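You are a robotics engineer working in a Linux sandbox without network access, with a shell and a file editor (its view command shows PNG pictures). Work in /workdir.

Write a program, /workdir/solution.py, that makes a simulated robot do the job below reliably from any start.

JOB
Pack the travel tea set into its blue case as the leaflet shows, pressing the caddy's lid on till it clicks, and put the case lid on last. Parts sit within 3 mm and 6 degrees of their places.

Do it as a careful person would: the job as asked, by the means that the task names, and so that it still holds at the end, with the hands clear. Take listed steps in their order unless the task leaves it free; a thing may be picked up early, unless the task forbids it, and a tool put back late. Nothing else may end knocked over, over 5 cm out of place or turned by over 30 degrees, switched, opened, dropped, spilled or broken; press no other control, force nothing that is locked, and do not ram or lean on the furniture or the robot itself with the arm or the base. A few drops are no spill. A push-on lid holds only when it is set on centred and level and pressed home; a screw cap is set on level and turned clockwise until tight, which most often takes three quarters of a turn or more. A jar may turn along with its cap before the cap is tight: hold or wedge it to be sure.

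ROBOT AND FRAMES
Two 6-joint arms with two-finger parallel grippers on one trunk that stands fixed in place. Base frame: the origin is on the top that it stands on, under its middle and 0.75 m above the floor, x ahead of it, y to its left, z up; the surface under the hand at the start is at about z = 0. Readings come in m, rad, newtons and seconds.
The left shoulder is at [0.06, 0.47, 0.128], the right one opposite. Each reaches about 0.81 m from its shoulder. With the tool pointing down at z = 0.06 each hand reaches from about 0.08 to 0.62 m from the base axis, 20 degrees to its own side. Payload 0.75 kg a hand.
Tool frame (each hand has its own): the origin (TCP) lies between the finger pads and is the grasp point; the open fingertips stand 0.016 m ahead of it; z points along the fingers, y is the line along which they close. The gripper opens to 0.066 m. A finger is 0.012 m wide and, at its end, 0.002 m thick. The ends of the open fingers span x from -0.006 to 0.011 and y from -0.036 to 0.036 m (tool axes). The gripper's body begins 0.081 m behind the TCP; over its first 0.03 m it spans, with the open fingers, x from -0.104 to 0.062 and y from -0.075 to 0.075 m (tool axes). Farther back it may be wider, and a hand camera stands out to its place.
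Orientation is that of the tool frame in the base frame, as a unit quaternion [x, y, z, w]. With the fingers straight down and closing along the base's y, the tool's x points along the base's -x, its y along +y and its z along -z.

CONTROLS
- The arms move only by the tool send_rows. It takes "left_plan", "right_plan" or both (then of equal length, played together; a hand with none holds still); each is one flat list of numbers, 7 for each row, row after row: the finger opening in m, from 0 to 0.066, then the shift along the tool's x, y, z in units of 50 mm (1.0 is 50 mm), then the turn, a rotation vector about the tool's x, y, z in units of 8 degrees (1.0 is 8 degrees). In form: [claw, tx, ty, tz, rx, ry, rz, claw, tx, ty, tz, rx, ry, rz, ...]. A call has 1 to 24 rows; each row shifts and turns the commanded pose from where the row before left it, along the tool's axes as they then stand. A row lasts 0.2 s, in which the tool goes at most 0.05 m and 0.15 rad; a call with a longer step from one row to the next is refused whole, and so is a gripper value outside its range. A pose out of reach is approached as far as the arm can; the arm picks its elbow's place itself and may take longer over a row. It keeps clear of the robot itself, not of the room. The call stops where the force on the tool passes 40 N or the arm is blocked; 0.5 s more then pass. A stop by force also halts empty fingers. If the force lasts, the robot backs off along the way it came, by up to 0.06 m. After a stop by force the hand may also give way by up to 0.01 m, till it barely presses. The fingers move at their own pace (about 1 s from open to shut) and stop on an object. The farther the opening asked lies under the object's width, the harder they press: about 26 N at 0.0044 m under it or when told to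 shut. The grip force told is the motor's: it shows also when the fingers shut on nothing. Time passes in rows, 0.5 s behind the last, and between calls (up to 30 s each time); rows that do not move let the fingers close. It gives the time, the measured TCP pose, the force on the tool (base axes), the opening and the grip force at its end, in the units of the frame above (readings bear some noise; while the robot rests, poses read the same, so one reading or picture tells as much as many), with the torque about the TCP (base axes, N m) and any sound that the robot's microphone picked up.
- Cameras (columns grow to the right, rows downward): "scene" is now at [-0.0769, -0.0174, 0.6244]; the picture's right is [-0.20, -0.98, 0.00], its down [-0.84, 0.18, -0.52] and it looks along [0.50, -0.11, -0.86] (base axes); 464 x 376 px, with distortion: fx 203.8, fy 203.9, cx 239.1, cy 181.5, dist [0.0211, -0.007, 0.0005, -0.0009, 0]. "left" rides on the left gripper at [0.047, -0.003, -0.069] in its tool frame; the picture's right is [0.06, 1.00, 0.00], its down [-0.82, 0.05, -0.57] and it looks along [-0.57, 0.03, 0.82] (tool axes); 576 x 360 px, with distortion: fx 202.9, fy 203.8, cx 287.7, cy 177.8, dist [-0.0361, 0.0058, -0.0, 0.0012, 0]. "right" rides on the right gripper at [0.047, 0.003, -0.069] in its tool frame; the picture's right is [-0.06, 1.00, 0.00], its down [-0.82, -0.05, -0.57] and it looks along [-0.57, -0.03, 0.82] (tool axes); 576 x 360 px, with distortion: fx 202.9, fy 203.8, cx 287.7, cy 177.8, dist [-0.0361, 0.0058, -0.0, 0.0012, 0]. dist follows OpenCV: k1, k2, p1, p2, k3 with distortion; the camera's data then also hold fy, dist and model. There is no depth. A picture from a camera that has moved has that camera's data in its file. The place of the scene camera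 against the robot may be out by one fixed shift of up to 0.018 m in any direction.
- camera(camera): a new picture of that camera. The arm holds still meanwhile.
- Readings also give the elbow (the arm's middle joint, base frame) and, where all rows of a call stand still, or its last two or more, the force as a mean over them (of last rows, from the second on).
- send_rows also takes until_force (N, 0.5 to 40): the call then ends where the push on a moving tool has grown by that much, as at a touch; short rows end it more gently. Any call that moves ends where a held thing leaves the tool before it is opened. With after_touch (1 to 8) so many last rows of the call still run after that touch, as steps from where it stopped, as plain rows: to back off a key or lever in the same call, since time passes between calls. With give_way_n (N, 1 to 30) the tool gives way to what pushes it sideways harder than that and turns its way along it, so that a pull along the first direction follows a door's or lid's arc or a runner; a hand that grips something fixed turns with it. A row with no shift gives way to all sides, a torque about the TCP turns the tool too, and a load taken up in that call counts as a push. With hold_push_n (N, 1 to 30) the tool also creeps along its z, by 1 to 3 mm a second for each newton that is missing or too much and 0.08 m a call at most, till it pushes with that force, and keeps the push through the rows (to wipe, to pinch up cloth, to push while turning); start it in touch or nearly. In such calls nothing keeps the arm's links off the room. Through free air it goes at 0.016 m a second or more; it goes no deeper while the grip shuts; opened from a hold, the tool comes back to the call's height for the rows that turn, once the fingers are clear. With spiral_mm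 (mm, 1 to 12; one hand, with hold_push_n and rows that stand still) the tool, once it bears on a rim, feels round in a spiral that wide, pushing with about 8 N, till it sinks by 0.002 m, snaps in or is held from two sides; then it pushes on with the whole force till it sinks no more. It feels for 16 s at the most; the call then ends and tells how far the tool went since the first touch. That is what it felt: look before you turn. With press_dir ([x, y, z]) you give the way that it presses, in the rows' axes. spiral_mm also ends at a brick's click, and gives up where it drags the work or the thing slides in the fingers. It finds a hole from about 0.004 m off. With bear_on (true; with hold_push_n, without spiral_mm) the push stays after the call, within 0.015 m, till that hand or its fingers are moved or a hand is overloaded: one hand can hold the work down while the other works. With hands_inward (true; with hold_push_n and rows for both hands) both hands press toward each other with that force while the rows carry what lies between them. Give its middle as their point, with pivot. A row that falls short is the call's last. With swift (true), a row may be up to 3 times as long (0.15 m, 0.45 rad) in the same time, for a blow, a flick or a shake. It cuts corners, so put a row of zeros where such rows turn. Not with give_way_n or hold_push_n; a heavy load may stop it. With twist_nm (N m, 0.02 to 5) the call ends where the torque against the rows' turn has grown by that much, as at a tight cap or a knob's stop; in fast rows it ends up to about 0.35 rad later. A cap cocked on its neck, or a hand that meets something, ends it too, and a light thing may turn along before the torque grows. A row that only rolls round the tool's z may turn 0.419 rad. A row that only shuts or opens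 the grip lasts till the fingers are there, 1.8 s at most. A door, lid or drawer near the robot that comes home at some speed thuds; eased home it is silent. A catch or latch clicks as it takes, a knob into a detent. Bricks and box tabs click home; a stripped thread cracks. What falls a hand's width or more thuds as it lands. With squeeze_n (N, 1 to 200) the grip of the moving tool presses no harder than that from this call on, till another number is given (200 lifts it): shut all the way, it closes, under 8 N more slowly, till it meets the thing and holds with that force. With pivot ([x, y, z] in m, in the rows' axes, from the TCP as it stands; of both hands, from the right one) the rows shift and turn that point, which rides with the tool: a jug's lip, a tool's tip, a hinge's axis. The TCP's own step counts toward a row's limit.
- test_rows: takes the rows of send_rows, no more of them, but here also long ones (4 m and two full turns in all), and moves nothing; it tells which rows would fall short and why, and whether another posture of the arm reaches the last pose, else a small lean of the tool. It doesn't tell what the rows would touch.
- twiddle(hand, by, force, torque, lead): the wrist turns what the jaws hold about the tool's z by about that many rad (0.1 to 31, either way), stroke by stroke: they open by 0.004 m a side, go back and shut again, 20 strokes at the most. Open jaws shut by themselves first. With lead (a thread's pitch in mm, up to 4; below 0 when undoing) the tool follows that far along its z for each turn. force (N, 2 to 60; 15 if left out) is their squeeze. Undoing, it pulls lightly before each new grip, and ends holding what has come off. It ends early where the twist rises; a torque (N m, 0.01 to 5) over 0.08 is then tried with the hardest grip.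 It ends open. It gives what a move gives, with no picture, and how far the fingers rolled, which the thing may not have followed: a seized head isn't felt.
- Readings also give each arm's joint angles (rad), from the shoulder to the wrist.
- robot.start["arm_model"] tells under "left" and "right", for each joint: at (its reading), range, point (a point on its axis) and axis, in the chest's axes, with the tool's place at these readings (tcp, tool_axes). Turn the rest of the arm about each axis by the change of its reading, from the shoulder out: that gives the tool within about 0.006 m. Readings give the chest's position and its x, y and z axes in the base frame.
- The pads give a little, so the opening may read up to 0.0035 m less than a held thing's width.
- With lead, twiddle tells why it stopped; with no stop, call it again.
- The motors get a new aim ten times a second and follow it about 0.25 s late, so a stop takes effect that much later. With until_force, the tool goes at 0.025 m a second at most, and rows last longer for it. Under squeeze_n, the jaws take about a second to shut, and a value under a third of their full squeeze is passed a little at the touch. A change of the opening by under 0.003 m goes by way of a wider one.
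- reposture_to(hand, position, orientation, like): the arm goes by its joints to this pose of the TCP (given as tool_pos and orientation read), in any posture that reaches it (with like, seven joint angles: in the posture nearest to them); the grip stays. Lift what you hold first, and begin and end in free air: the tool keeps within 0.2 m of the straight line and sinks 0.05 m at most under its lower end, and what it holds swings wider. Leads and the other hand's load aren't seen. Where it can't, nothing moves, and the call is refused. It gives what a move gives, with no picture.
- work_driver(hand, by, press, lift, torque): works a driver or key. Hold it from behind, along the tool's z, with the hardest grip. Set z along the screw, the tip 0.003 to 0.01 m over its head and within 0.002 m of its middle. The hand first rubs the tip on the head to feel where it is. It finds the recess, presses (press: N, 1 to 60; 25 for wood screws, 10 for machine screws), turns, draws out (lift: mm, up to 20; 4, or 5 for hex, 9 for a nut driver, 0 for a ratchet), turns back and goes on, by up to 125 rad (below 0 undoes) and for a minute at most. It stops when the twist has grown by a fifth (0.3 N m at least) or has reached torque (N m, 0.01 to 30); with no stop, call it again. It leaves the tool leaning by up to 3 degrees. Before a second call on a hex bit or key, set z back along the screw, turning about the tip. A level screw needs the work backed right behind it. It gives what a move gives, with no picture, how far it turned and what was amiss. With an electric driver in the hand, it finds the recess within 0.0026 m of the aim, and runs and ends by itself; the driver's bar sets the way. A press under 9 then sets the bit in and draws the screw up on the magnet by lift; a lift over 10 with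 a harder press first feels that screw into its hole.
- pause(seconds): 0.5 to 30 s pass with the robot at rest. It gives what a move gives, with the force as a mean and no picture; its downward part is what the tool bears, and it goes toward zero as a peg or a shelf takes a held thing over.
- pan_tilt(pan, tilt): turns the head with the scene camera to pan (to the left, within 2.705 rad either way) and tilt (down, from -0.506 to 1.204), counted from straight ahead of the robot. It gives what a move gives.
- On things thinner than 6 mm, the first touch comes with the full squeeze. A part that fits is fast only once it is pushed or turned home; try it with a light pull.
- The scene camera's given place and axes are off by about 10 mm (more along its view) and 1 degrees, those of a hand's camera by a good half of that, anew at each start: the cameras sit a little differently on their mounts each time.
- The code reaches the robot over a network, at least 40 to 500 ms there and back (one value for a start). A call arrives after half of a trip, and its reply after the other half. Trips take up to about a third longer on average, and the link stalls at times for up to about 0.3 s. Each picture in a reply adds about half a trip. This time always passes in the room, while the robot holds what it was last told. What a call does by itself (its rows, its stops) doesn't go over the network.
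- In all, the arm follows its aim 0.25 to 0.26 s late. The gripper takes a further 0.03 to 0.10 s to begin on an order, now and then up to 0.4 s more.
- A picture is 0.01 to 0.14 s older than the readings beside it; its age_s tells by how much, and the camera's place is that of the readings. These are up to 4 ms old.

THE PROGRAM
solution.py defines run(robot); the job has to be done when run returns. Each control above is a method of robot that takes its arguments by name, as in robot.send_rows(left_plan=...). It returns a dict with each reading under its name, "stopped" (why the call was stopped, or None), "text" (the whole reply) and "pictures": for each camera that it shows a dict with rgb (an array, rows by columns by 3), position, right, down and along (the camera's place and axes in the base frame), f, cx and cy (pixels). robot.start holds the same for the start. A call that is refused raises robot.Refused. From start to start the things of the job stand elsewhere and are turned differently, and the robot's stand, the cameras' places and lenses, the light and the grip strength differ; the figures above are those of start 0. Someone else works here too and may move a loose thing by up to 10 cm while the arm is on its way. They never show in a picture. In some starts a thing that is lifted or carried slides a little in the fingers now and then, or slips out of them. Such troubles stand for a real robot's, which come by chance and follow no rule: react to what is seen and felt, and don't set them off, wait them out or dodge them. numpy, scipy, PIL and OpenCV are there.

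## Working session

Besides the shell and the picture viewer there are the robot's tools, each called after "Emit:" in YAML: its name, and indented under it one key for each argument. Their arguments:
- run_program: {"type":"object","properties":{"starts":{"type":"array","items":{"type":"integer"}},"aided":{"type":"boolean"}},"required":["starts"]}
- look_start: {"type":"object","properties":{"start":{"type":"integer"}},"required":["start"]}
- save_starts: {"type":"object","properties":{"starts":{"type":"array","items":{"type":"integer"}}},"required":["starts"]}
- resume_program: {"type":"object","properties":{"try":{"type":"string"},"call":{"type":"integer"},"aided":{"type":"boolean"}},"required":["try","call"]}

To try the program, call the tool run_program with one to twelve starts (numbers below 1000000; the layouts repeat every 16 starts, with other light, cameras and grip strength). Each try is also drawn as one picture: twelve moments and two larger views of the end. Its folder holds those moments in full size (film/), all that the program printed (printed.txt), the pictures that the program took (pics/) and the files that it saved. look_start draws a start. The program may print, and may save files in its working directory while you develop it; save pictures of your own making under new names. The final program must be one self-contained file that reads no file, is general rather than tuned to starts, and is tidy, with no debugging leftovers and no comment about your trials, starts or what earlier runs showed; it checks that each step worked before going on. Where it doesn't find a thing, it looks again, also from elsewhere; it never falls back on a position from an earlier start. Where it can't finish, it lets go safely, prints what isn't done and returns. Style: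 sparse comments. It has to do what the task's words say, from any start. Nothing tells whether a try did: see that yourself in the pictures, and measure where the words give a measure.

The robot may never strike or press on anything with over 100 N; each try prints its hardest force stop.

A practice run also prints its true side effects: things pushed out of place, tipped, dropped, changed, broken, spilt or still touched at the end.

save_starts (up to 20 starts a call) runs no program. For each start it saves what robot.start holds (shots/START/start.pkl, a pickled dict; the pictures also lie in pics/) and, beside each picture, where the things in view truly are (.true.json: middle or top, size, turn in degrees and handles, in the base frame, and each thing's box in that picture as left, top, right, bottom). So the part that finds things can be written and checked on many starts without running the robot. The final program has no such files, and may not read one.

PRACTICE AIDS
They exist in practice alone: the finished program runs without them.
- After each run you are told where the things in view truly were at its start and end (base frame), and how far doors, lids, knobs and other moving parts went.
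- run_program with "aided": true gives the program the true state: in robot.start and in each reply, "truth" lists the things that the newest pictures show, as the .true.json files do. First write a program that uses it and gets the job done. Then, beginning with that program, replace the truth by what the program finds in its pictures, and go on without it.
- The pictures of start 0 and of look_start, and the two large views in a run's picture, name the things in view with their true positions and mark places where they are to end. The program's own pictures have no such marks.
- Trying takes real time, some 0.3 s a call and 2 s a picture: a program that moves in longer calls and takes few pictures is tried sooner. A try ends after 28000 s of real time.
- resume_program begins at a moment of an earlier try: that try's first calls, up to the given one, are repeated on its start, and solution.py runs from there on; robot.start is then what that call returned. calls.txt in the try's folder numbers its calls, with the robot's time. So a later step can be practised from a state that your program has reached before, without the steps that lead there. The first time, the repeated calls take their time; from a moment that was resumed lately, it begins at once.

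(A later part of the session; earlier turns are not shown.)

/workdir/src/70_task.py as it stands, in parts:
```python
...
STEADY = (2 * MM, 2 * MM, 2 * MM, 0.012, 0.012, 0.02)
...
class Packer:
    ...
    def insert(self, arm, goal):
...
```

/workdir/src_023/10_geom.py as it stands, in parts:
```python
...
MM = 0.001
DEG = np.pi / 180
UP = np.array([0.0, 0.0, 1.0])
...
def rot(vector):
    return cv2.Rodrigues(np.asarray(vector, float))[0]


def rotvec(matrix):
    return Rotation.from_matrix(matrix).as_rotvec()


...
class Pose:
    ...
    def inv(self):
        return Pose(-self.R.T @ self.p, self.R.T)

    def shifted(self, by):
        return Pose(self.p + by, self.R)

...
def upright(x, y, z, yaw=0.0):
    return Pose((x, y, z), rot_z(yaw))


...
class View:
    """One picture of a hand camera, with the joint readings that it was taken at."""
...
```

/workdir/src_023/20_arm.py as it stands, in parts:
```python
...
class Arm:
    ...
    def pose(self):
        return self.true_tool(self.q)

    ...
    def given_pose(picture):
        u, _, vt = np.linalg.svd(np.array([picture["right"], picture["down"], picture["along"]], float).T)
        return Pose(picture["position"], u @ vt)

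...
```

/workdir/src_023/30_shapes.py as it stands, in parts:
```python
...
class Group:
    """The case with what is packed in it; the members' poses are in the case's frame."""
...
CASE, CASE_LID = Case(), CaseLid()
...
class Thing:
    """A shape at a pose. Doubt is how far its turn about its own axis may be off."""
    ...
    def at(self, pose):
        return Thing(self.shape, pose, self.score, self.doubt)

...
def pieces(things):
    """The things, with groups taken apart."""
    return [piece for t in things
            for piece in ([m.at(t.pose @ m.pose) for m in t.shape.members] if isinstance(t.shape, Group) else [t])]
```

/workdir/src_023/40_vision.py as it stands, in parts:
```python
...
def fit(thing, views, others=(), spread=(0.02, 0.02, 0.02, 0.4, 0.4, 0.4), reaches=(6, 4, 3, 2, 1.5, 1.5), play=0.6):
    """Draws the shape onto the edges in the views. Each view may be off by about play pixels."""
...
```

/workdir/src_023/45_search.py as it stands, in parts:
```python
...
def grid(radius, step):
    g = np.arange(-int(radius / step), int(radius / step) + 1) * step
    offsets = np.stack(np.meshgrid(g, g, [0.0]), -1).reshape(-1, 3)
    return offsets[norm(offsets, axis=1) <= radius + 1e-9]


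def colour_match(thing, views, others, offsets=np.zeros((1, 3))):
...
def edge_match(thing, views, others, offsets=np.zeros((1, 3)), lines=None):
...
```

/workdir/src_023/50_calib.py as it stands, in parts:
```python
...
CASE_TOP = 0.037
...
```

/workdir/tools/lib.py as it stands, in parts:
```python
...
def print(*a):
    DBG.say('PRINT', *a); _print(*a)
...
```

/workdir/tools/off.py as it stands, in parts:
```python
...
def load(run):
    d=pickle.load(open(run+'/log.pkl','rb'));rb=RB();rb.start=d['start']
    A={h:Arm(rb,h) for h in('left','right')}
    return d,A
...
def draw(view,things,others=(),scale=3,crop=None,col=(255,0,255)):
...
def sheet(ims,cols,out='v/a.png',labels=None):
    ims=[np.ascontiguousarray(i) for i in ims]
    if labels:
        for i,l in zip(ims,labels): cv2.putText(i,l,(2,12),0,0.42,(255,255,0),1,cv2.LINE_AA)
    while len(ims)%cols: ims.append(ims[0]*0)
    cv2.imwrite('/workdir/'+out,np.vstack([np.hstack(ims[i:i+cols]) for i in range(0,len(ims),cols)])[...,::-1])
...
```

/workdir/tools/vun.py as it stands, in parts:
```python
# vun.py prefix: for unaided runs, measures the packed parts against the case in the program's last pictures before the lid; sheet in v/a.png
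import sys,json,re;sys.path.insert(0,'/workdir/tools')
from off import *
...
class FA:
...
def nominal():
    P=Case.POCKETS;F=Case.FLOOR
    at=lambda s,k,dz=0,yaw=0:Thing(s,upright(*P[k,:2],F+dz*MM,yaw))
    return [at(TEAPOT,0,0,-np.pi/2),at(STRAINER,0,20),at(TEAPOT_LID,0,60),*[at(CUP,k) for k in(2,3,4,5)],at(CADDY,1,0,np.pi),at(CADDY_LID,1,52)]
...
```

View /workdir/v/a.png

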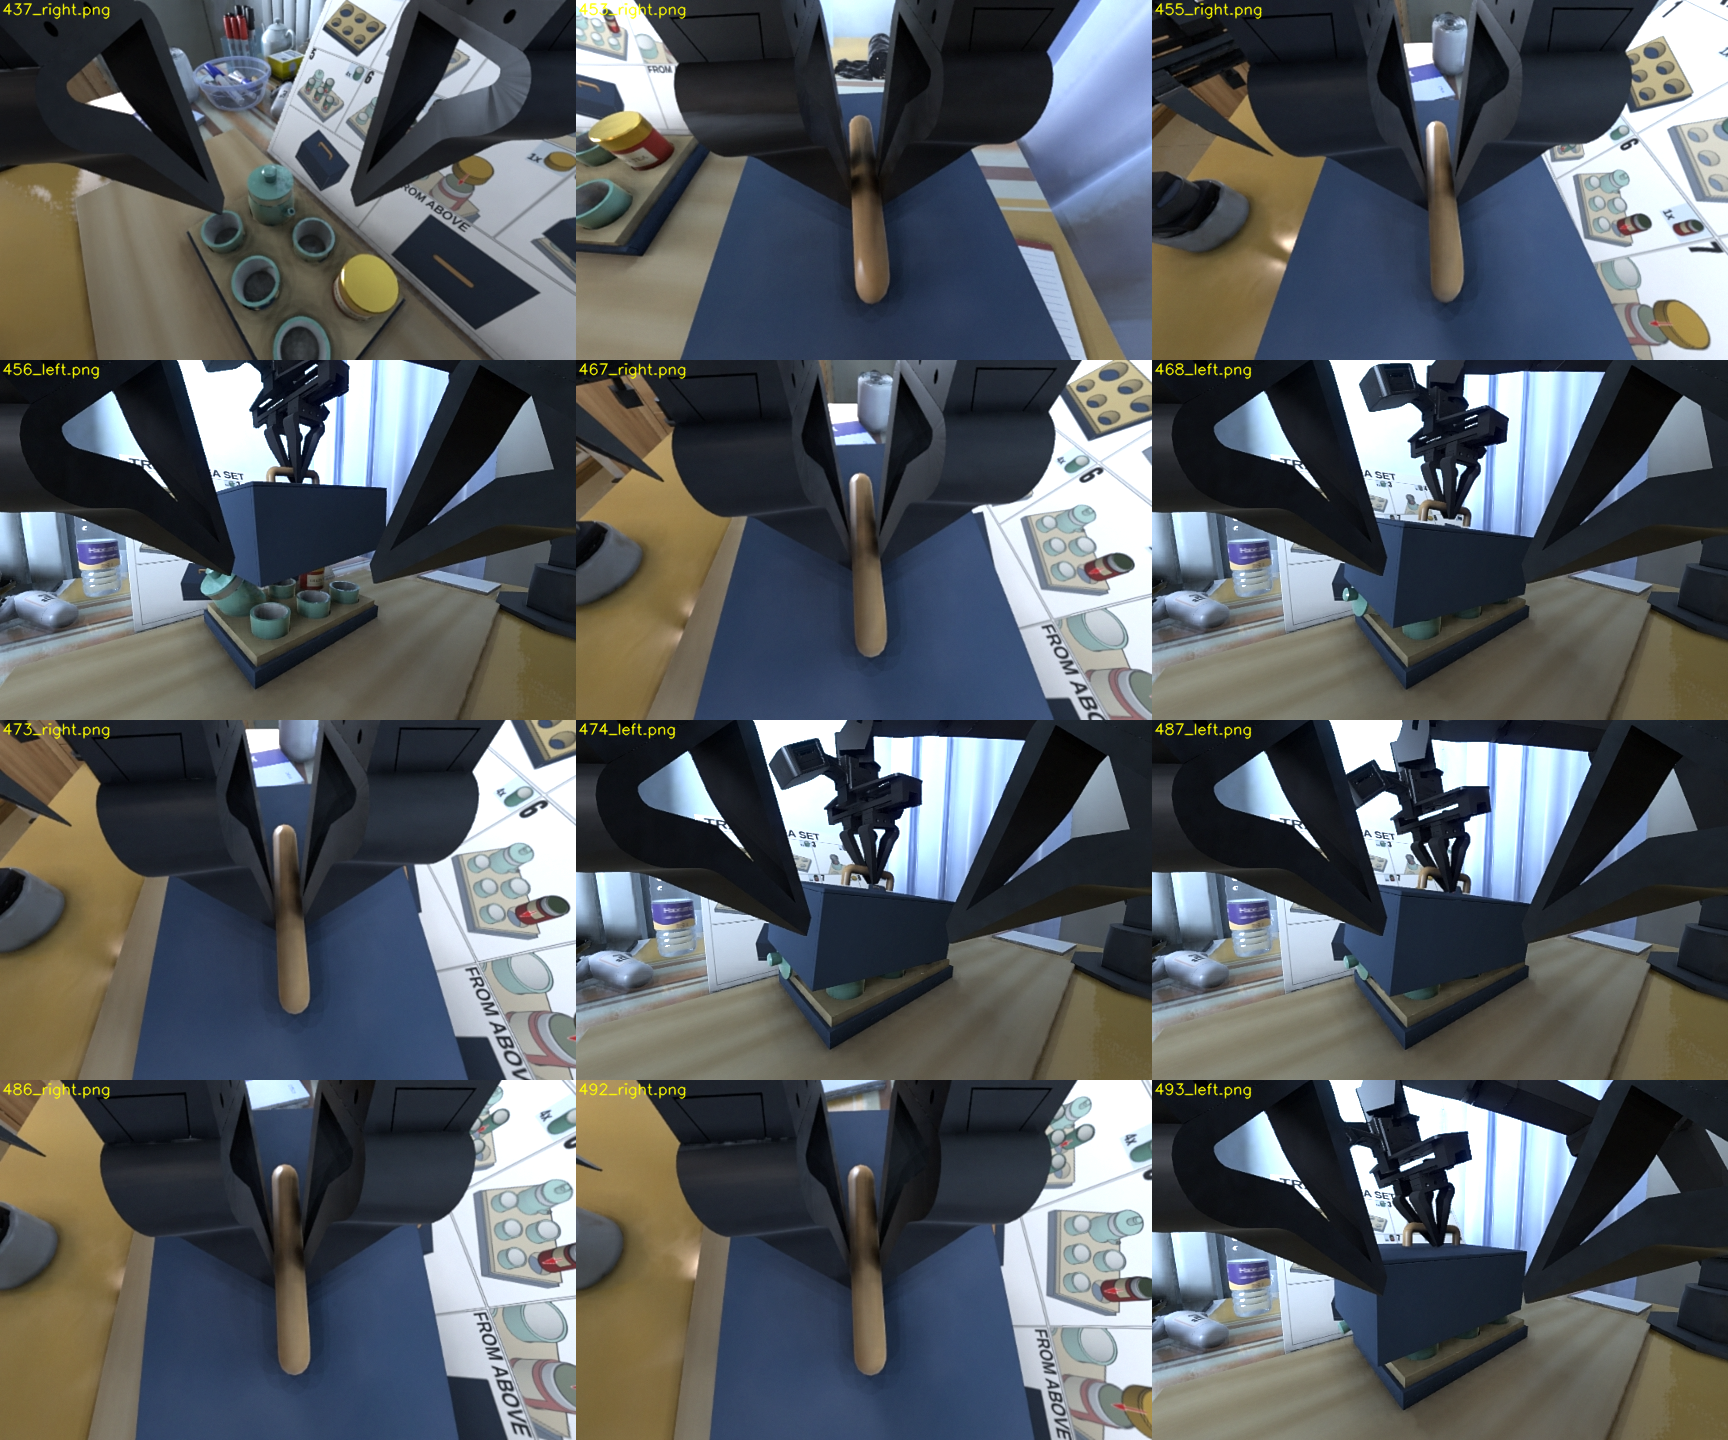

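```bash
cd /workdir && cat > /tmp/t18.py <<'EOF'
import sys;sys.path.insert(0,'/workdir/tools')
from vun import *
np.set_printoptions(precision=1,suppress=True,linewidth=200,floatmode='fixed')
r='/workdir/runs/023_start1018/pics/'
class FB(FA):
    def finger_mask(s,v): return np.zeros(v.rgb.shape[:2],bool)
def view2(f):
    p=json.load(open(f[:-3]+'json'));p['rgb']=cv2.imread(f)[...,::-1].copy()
    return View(p,FB(),Arm.given_pose(p))
v=view2(r+'440_left.png');t=Thing(Group([Thing(CASE,Pose()),*nominal()]),upright(0.35,-0.09,CASE_TOP))
off=np.vstack([grid(0.03,3*MM)+dz*UP for dz in np.arange(-15,16,3)*MM]);m=edge_match(t,[v],[],off)+.3*colour_match(t,[v],[],off)
c=fit(t.at(t.pose.shifted(off[m.argmax()])),[v],[],(.02,.02,.02,.05,.05,.05),(8,6,4,3,2,1.5,1.5),play=.01);print('case',c.score,c.pose.p*1000)
ims=[draw(v,pieces([c]),scale=2)[::-1,::-1][150:,250:950]]
for n,z in((456,.1),(468,.04),(474,.035)):
    v=view2(r+'%d_left.png'%n);cc=fit(Thing(CASE,c.pose),[v],[],STEADY,(4,3,2,1.5),play=.01);best=[]
    for a in np.arange(-16,17,4):
        for dz in np.arange(-.03,.021,.01):
            g=Thing(CASE_LID,cc.pose@Pose((0,0,z+dz+.1),rot([a*DEG,0,0]))@Pose((0,0,-.112)))
            best.append(fit(g,[v],[cc],(.01,.02,.02,.1,.03,.05),(12,8,5,3,2,1.5,1.5),play=.01))
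    b=max(best,key=lambda t:t.support);L=cc.pose.inv()@b.pose
    print(n,'%.2f %.2f'%(cc.score,b.score),L.p*1000+[0,0,37],rotvec(L.R)/DEG,'lead edge z',L((0,.108,0))*1000+[0,0,37],'handle',L((0,0,.1126))*1000+[0,0,37])
    ims.append(draw(v,[cc,b],scale=2)[::-1,::-1][150:,250:950])
sheet(ims,2)
EOF
python3 /tmp/t18.py; grep -h "hand case lid\|watch case lid" runs/016*/debug.txt runs/020_start5*/debug.txt | cut -c1-130 | head -70
```

```text
case 0.48785901548201227 [ 343.7 -102.1   38.2]
456 0.41 0.44 [ -2.4  -5.9 108.4] [-4.1  2.0 -0.6] lead edge z [ -1.5 101.8 100.7] handle [  1.5   2.0 220.6]
468 0.29 0.40 [ 0.7 13.4 63.1] [ 6.5 -1.7  0.4] lead edge z [ -0.3 120.7  75.3] handle [ -2.6   0.6 174.9]
474 0.28 0.39 [ 4.3 13.2 57.1] [ 6.9 -2.2 -0.5] lead edge z [  5.1 120.4  70.0] handle [ -0.1  -0.3 168.8]
 534   #76 hand case lid s=0.74 n=36 [0.3 0.1 0.0] [ 0.1 -0.5 -0.1] [1.6 0.1 3.6]
 540   #77 hand case lid s=0.67 n=32 [0.1 0.2 2.1] [ 1.0 -0.2 -0.0] [2.2 0.2 1.4]
 540   #78 watch case lid s=0.59 n=73 [ 1.1 -0.6  1.3] [ 0.0  0.4 -0.2]
 555   #79 hand case lid s=0.66 n=31 [-0.1  1.8 -0.0] [0.0 0.0 0.1] [0.5 0.2 1.7]
 555   #80 watch case lid s=0.58 n=115 [ 1.4 -2.5  0.9] [-0.0 -0.1 -0.2]
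 560   #81 hand case lid s=0.68 n=32 [-0.0  1.4 -0.1] [-0.1  0.0  0.0] [-1.0  0.2  1.9]
 560   #82 watch case lid s=0.50 n=100 [ 1.0 -3.5  0.9] [ 0.1 -0.0 -0.2]
 497   #73 hand case lid s=0.69 n=30 [-0.8  0.2  1.1] [0.1 0.0 0.1] [1.8 0.3 2.0]
 501   #74 hand case lid s=0.64 n=28 [ 0.1 -0.5  0.1] [0.1 0.1 0.1] [2.4 0.2 1.8]
 501   #75 watch case lid s=0.65 n=101 [ 0.8 -1.9  0.5] [-0.0  0.0 -0.4]
 517   #76 hand case lid s=0.63 n=27 [0.1 0.2 0.0] [ 0.1 -0.1  0.1] [2.3 0.2 1.8]
 517   #77 watch case lid s=0.57 n=114 [ 0.8 -1.3  0.5] [-0.2 -0.2  0.0]
 521   #78 hand case lid s=0.65 n=29 [-0.1  0.8 -0.0] [-0.1 -0.0  0.1] [1.4 0.2 2.0]
 521   #79 watch case lid s=0.51 n=103 [ 0.7 -1.9  0.5] [-0.1 -0.1  0.0]
 581   #73 hand case lid s=0.64 n=27 [-0.0  0.1 -0.0] [ 0.2 -0.3  0.1] [ 1.4 -0.1 -3.1]
 587   #74 hand case lid s=0.67 n=28 [-0.1  0.2 -0.1] [-0.2  0.1  0.0] [ 1.0 -0.1 -3.0]
 587   #75 watch case lid s=0.59 n=83 [ 1.8 -1.6  2.8] [ 0.0 -0.2 -0.2]
 606   #76 hand case lid s=0.63 n=26 [-0.1  0.2 -0.1] [-0.1  0.1  0.2] [ 0.8 -0.1 -2.9]
 606   #77 watch case lid s=0.54 n=103 [ 2.2 -1.3  2.0] [ 0.2 -0.3  0.2]
 609   #78 hand case lid s=0.66 n=28 [-0.0  0.9  0.0] [ 0.0 -0.0  0.0] [-0.0 -0.0 -2.8]
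 609   #79 watch case lid s=0.45 n=88 [ 0.3 -1.6  1.7] [ 0.1 -0.2 -0.2]
 649   #76 hand case lid s=0.68 n=33 [ 0.2 -1.0  0.1] [-0.1  0.1  0.0] [ 1.9 -0.2  3.9]
 657   #77 hand case lid s=0.66 n=32 [-0.3 -0.2  0.1] [0.3 0.2 0.1] [ 2.4 -0.2  3.7]
 657   #78 watch case lid s=0.68 n=97 [-0.3 -2.3  1.7] [ 0.1  0.3 -0.5]
 675   #79 hand case lid s=0.66 n=32 [-0.0 -0.2 -0.1] [ 0.2  0.0 -0.0] [ 2.7 -0.2  3.7]
 675   #80 watch case lid s=0.51 n=98 [ 1.0 -1.4  1.7] [-0.0 -0.2 -0.0]
 681   #81 hand case lid s=0.68 n=33 [-0.0  0.2 -0.0] [0.1 0.0 0.0] [ 2.7 -0.2  3.8]
 681   #82 watch case lid s=0.51 n=97 [-3.4 -0.0  1.5] [-0.1  0.1 -0.5]
 582   #94 hand case lid s=0.69 n=35 [0.7 0.2 0.4] [-0.0  0.1 -0.0] [2.5 0.2 3.2]
 587   #95 hand case lid s=0.71 n=37 [-0.3  0.1 -0.1] [0.1 0.3 0.0] [2.5 0.2 3.3]
 587   #96 watch case lid s=0.59 n=81 [ 1.6 -1.5  1.8] [ 0.1 -0.2 -0.1]
 599   #97 hand case lid s=0.66 n=34 [ 0.0  0.2 -0.0] [ 0.1 -0.0 -0.0] [2.4 0.2 3.3]
 599   #98 watch case lid s=0.49 n=98 [ 1.1 -0.5  0.9] [ 0.2 -0.3  0.1]
 603   #99 hand case lid s=0.67 n=34 [-0.0  0.5  0.0] [ 0.1 -0.0  0.0] [2.0 0.2 3.4]
 603   #100 watch case lid s=0.50 n=101 [-0.1 -0.1  0.6] [ 0.2 -0.2  0.0]
 587   #74 hand case lid s=0.69 n=28 [0.2 0.1 0.4] [-0.1  0.0  0.7] [ 2.1  0.1 -2.7]
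 593   #75 hand case lid s=0.68 n=27 [-0.2  0.4 -0.1] [-0.1  0.1  0.2] [ 1.7  0.2 -2.6]
 593   #76 watch case lid s=0.65 n=100 [ 1.0 -1.5  0.1] [ 0.0  0.1 -0.3]
 609   #77 hand case lid s=0.64 n=26 [ 0.0 -0.0  0.0] [ 0.1 -0.0 -0.0] [ 1.8  0.2 -2.7]
 609   #78 watch case lid s=0.50 n=93 [ 0.7 -1.6 -1.0] [ 0.0  0.0 -0.2]
 614   #79 hand case lid s=0.62 n=25 [ 0.0  0.0 -0.0] [-0.1 -0.0  0.1] [ 1.7  0.2 -2.7]
 614   #80 watch case lid s=0.53 n=100 [ 1.1 -1.3 -1.0] [ 0.1 -0.2 -0.1]
 628   #72 hand case lid s=0.71 n=30 [0.1 0.0 0.4] [ 0.0  0.1 -0.3] [ 1.9 -0.1 -2.9]
 634   #73 hand case lid s=0.65 n=29 [-0.1 -1.2  0.2] [0.1 0.0 0.0] [ 3.1 -0.0 -3.3]
 634   #74 watch case lid s=0.60 n=111 [ 1.5 -1.4  1.7] [-0.0  0.2  0.2]
 655   #75 hand case lid s=0.64 n=28 [-0.2 -0.1 -0.2] [-0.1  0.1  0.1] [ 3.1  0.1 -3.1]
 655   #76 watch case lid s=0.46 n=96 [-4.8  1.2  0.9] [-0.3 -1.0 -0.6]
 662   #77 hand case lid s=0.69 n=31 [0.1 0.9 0.1] [ 0.0 -0.0 -0.1] [ 2.2  0.0 -3.1]
 662   #78 watch case lid s=0.54 n=113 [ 1.8 -2.5  1.0] [ 0.3 -0.2 -0.0]
 794   #100 hand case lid s=0.52 n=23 [ 0.7  0.2 -0.3] [-0.0 -0.1 -0.1] [ 1.1  0.2 -1.3]
 799   #101 hand case lid s=0.59 n=25 [-0.2  0.3 -0.2] [-0.2  0.2 -0.5] [ 0.7  0.2 -1.1]
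 799   #102 watch case lid s=0.61 n=76 [ 0.8  1.2 -0.1] [0.2 0.3 0.2]
 816   #103 hand case lid s=0.62 n=27 [-0.1 -0.0 -0.0] [0.0 0.0 0.0] [ 0.8  0.2 -1.1]
 816   #104 watch case lid s=0.51 n=91 [ 1.0  0.2 -0.3] [ 0.1 -0.3  0.1]
 819   #105 hand case lid s=0.60 n=26 [ 0.0 -0.1  0.0] [ 0.0 -0.0 -0.0] [ 0.8  0.2 -1.1]
 819   #106 watch case lid s=0.51 n=92 [ 1.4  0.7 -0.1] [ 0.2 -0.4  0.2]
 830   #107 hand case lid s=0.58 n=24 [ 0.0  0.7 -0.0] [ 0.3 -0.1  0.2] [ 0.4  0.2 -1.0]
 830   #108 watch case lid s=0.53 n=94 [ 1.3  0.1 -0.1] [ 0.2 -0.5  0.1]
 836   #109 hand case lid s=0.54 n=22 [ 0.0  0.7 -0.0] [-0.0 -0.0 -0.1] [-0.3  0.2 -0.9]
 836   #110 watch case lid s=0.49 n=89 [ 1.3 -0.4 -0.0] [ 0.3 -0.4  0.2]
 551   #76 hand case lid s=0.53 n=23 [-0.2 -0.2  0.2] [0.1 0.1 0.0] [ 2.3 -0.2  3.0]
 652   #92 hand case lid s=0.52 n=22 [-0.2  0.6  0.2] [0.2 0.0 0.1] [ 2.5 -0.1 -2.0]
 661   #93 hand case lid s=0.50 n=20 [-0.0 -0.1  0.2] [ 0.0  0.1 -0.3] [ 2.4  0.0 -2.2]
 661   #94 watch case lid s=0.67 n=100 [ 0.1 -0.2 -0.2] [ 0.2  0.7 -0.2]
 674   #95 hand case lid s=0.46 n=19 [ 0.1  0.5 -0.0] [-0.2  0.0  0.3] [ 3.1  0.1 -2.0]
 674   #96 watch case lid s=0.56 n=110 [ 1.1 -1.2  0.0] [ 0.3 -0.2 -0.2]
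 678   #97 hand case lid s=0.48 n=21 [0.0 0.7 0.1] [-0.3 -0.0  0.1] [ 4.1  0.1 -2.0]
 678   #98 watch case lid s=0.51 n=100 [ 0.2 -1.6  0.4] [ 0.5 -0.3 -0.3]
 688   #99 hand case lid s=0.49 n=22 [-1.4 -1.0  0.3] [-1.2  1.5  0.1] [ 4.4  0.2 -2.2]
 688   #100 watch case lid s=0.53 n=105 [ 1.1 -1.5  0.2] [ 0.4 -0.3 -0.2]
```

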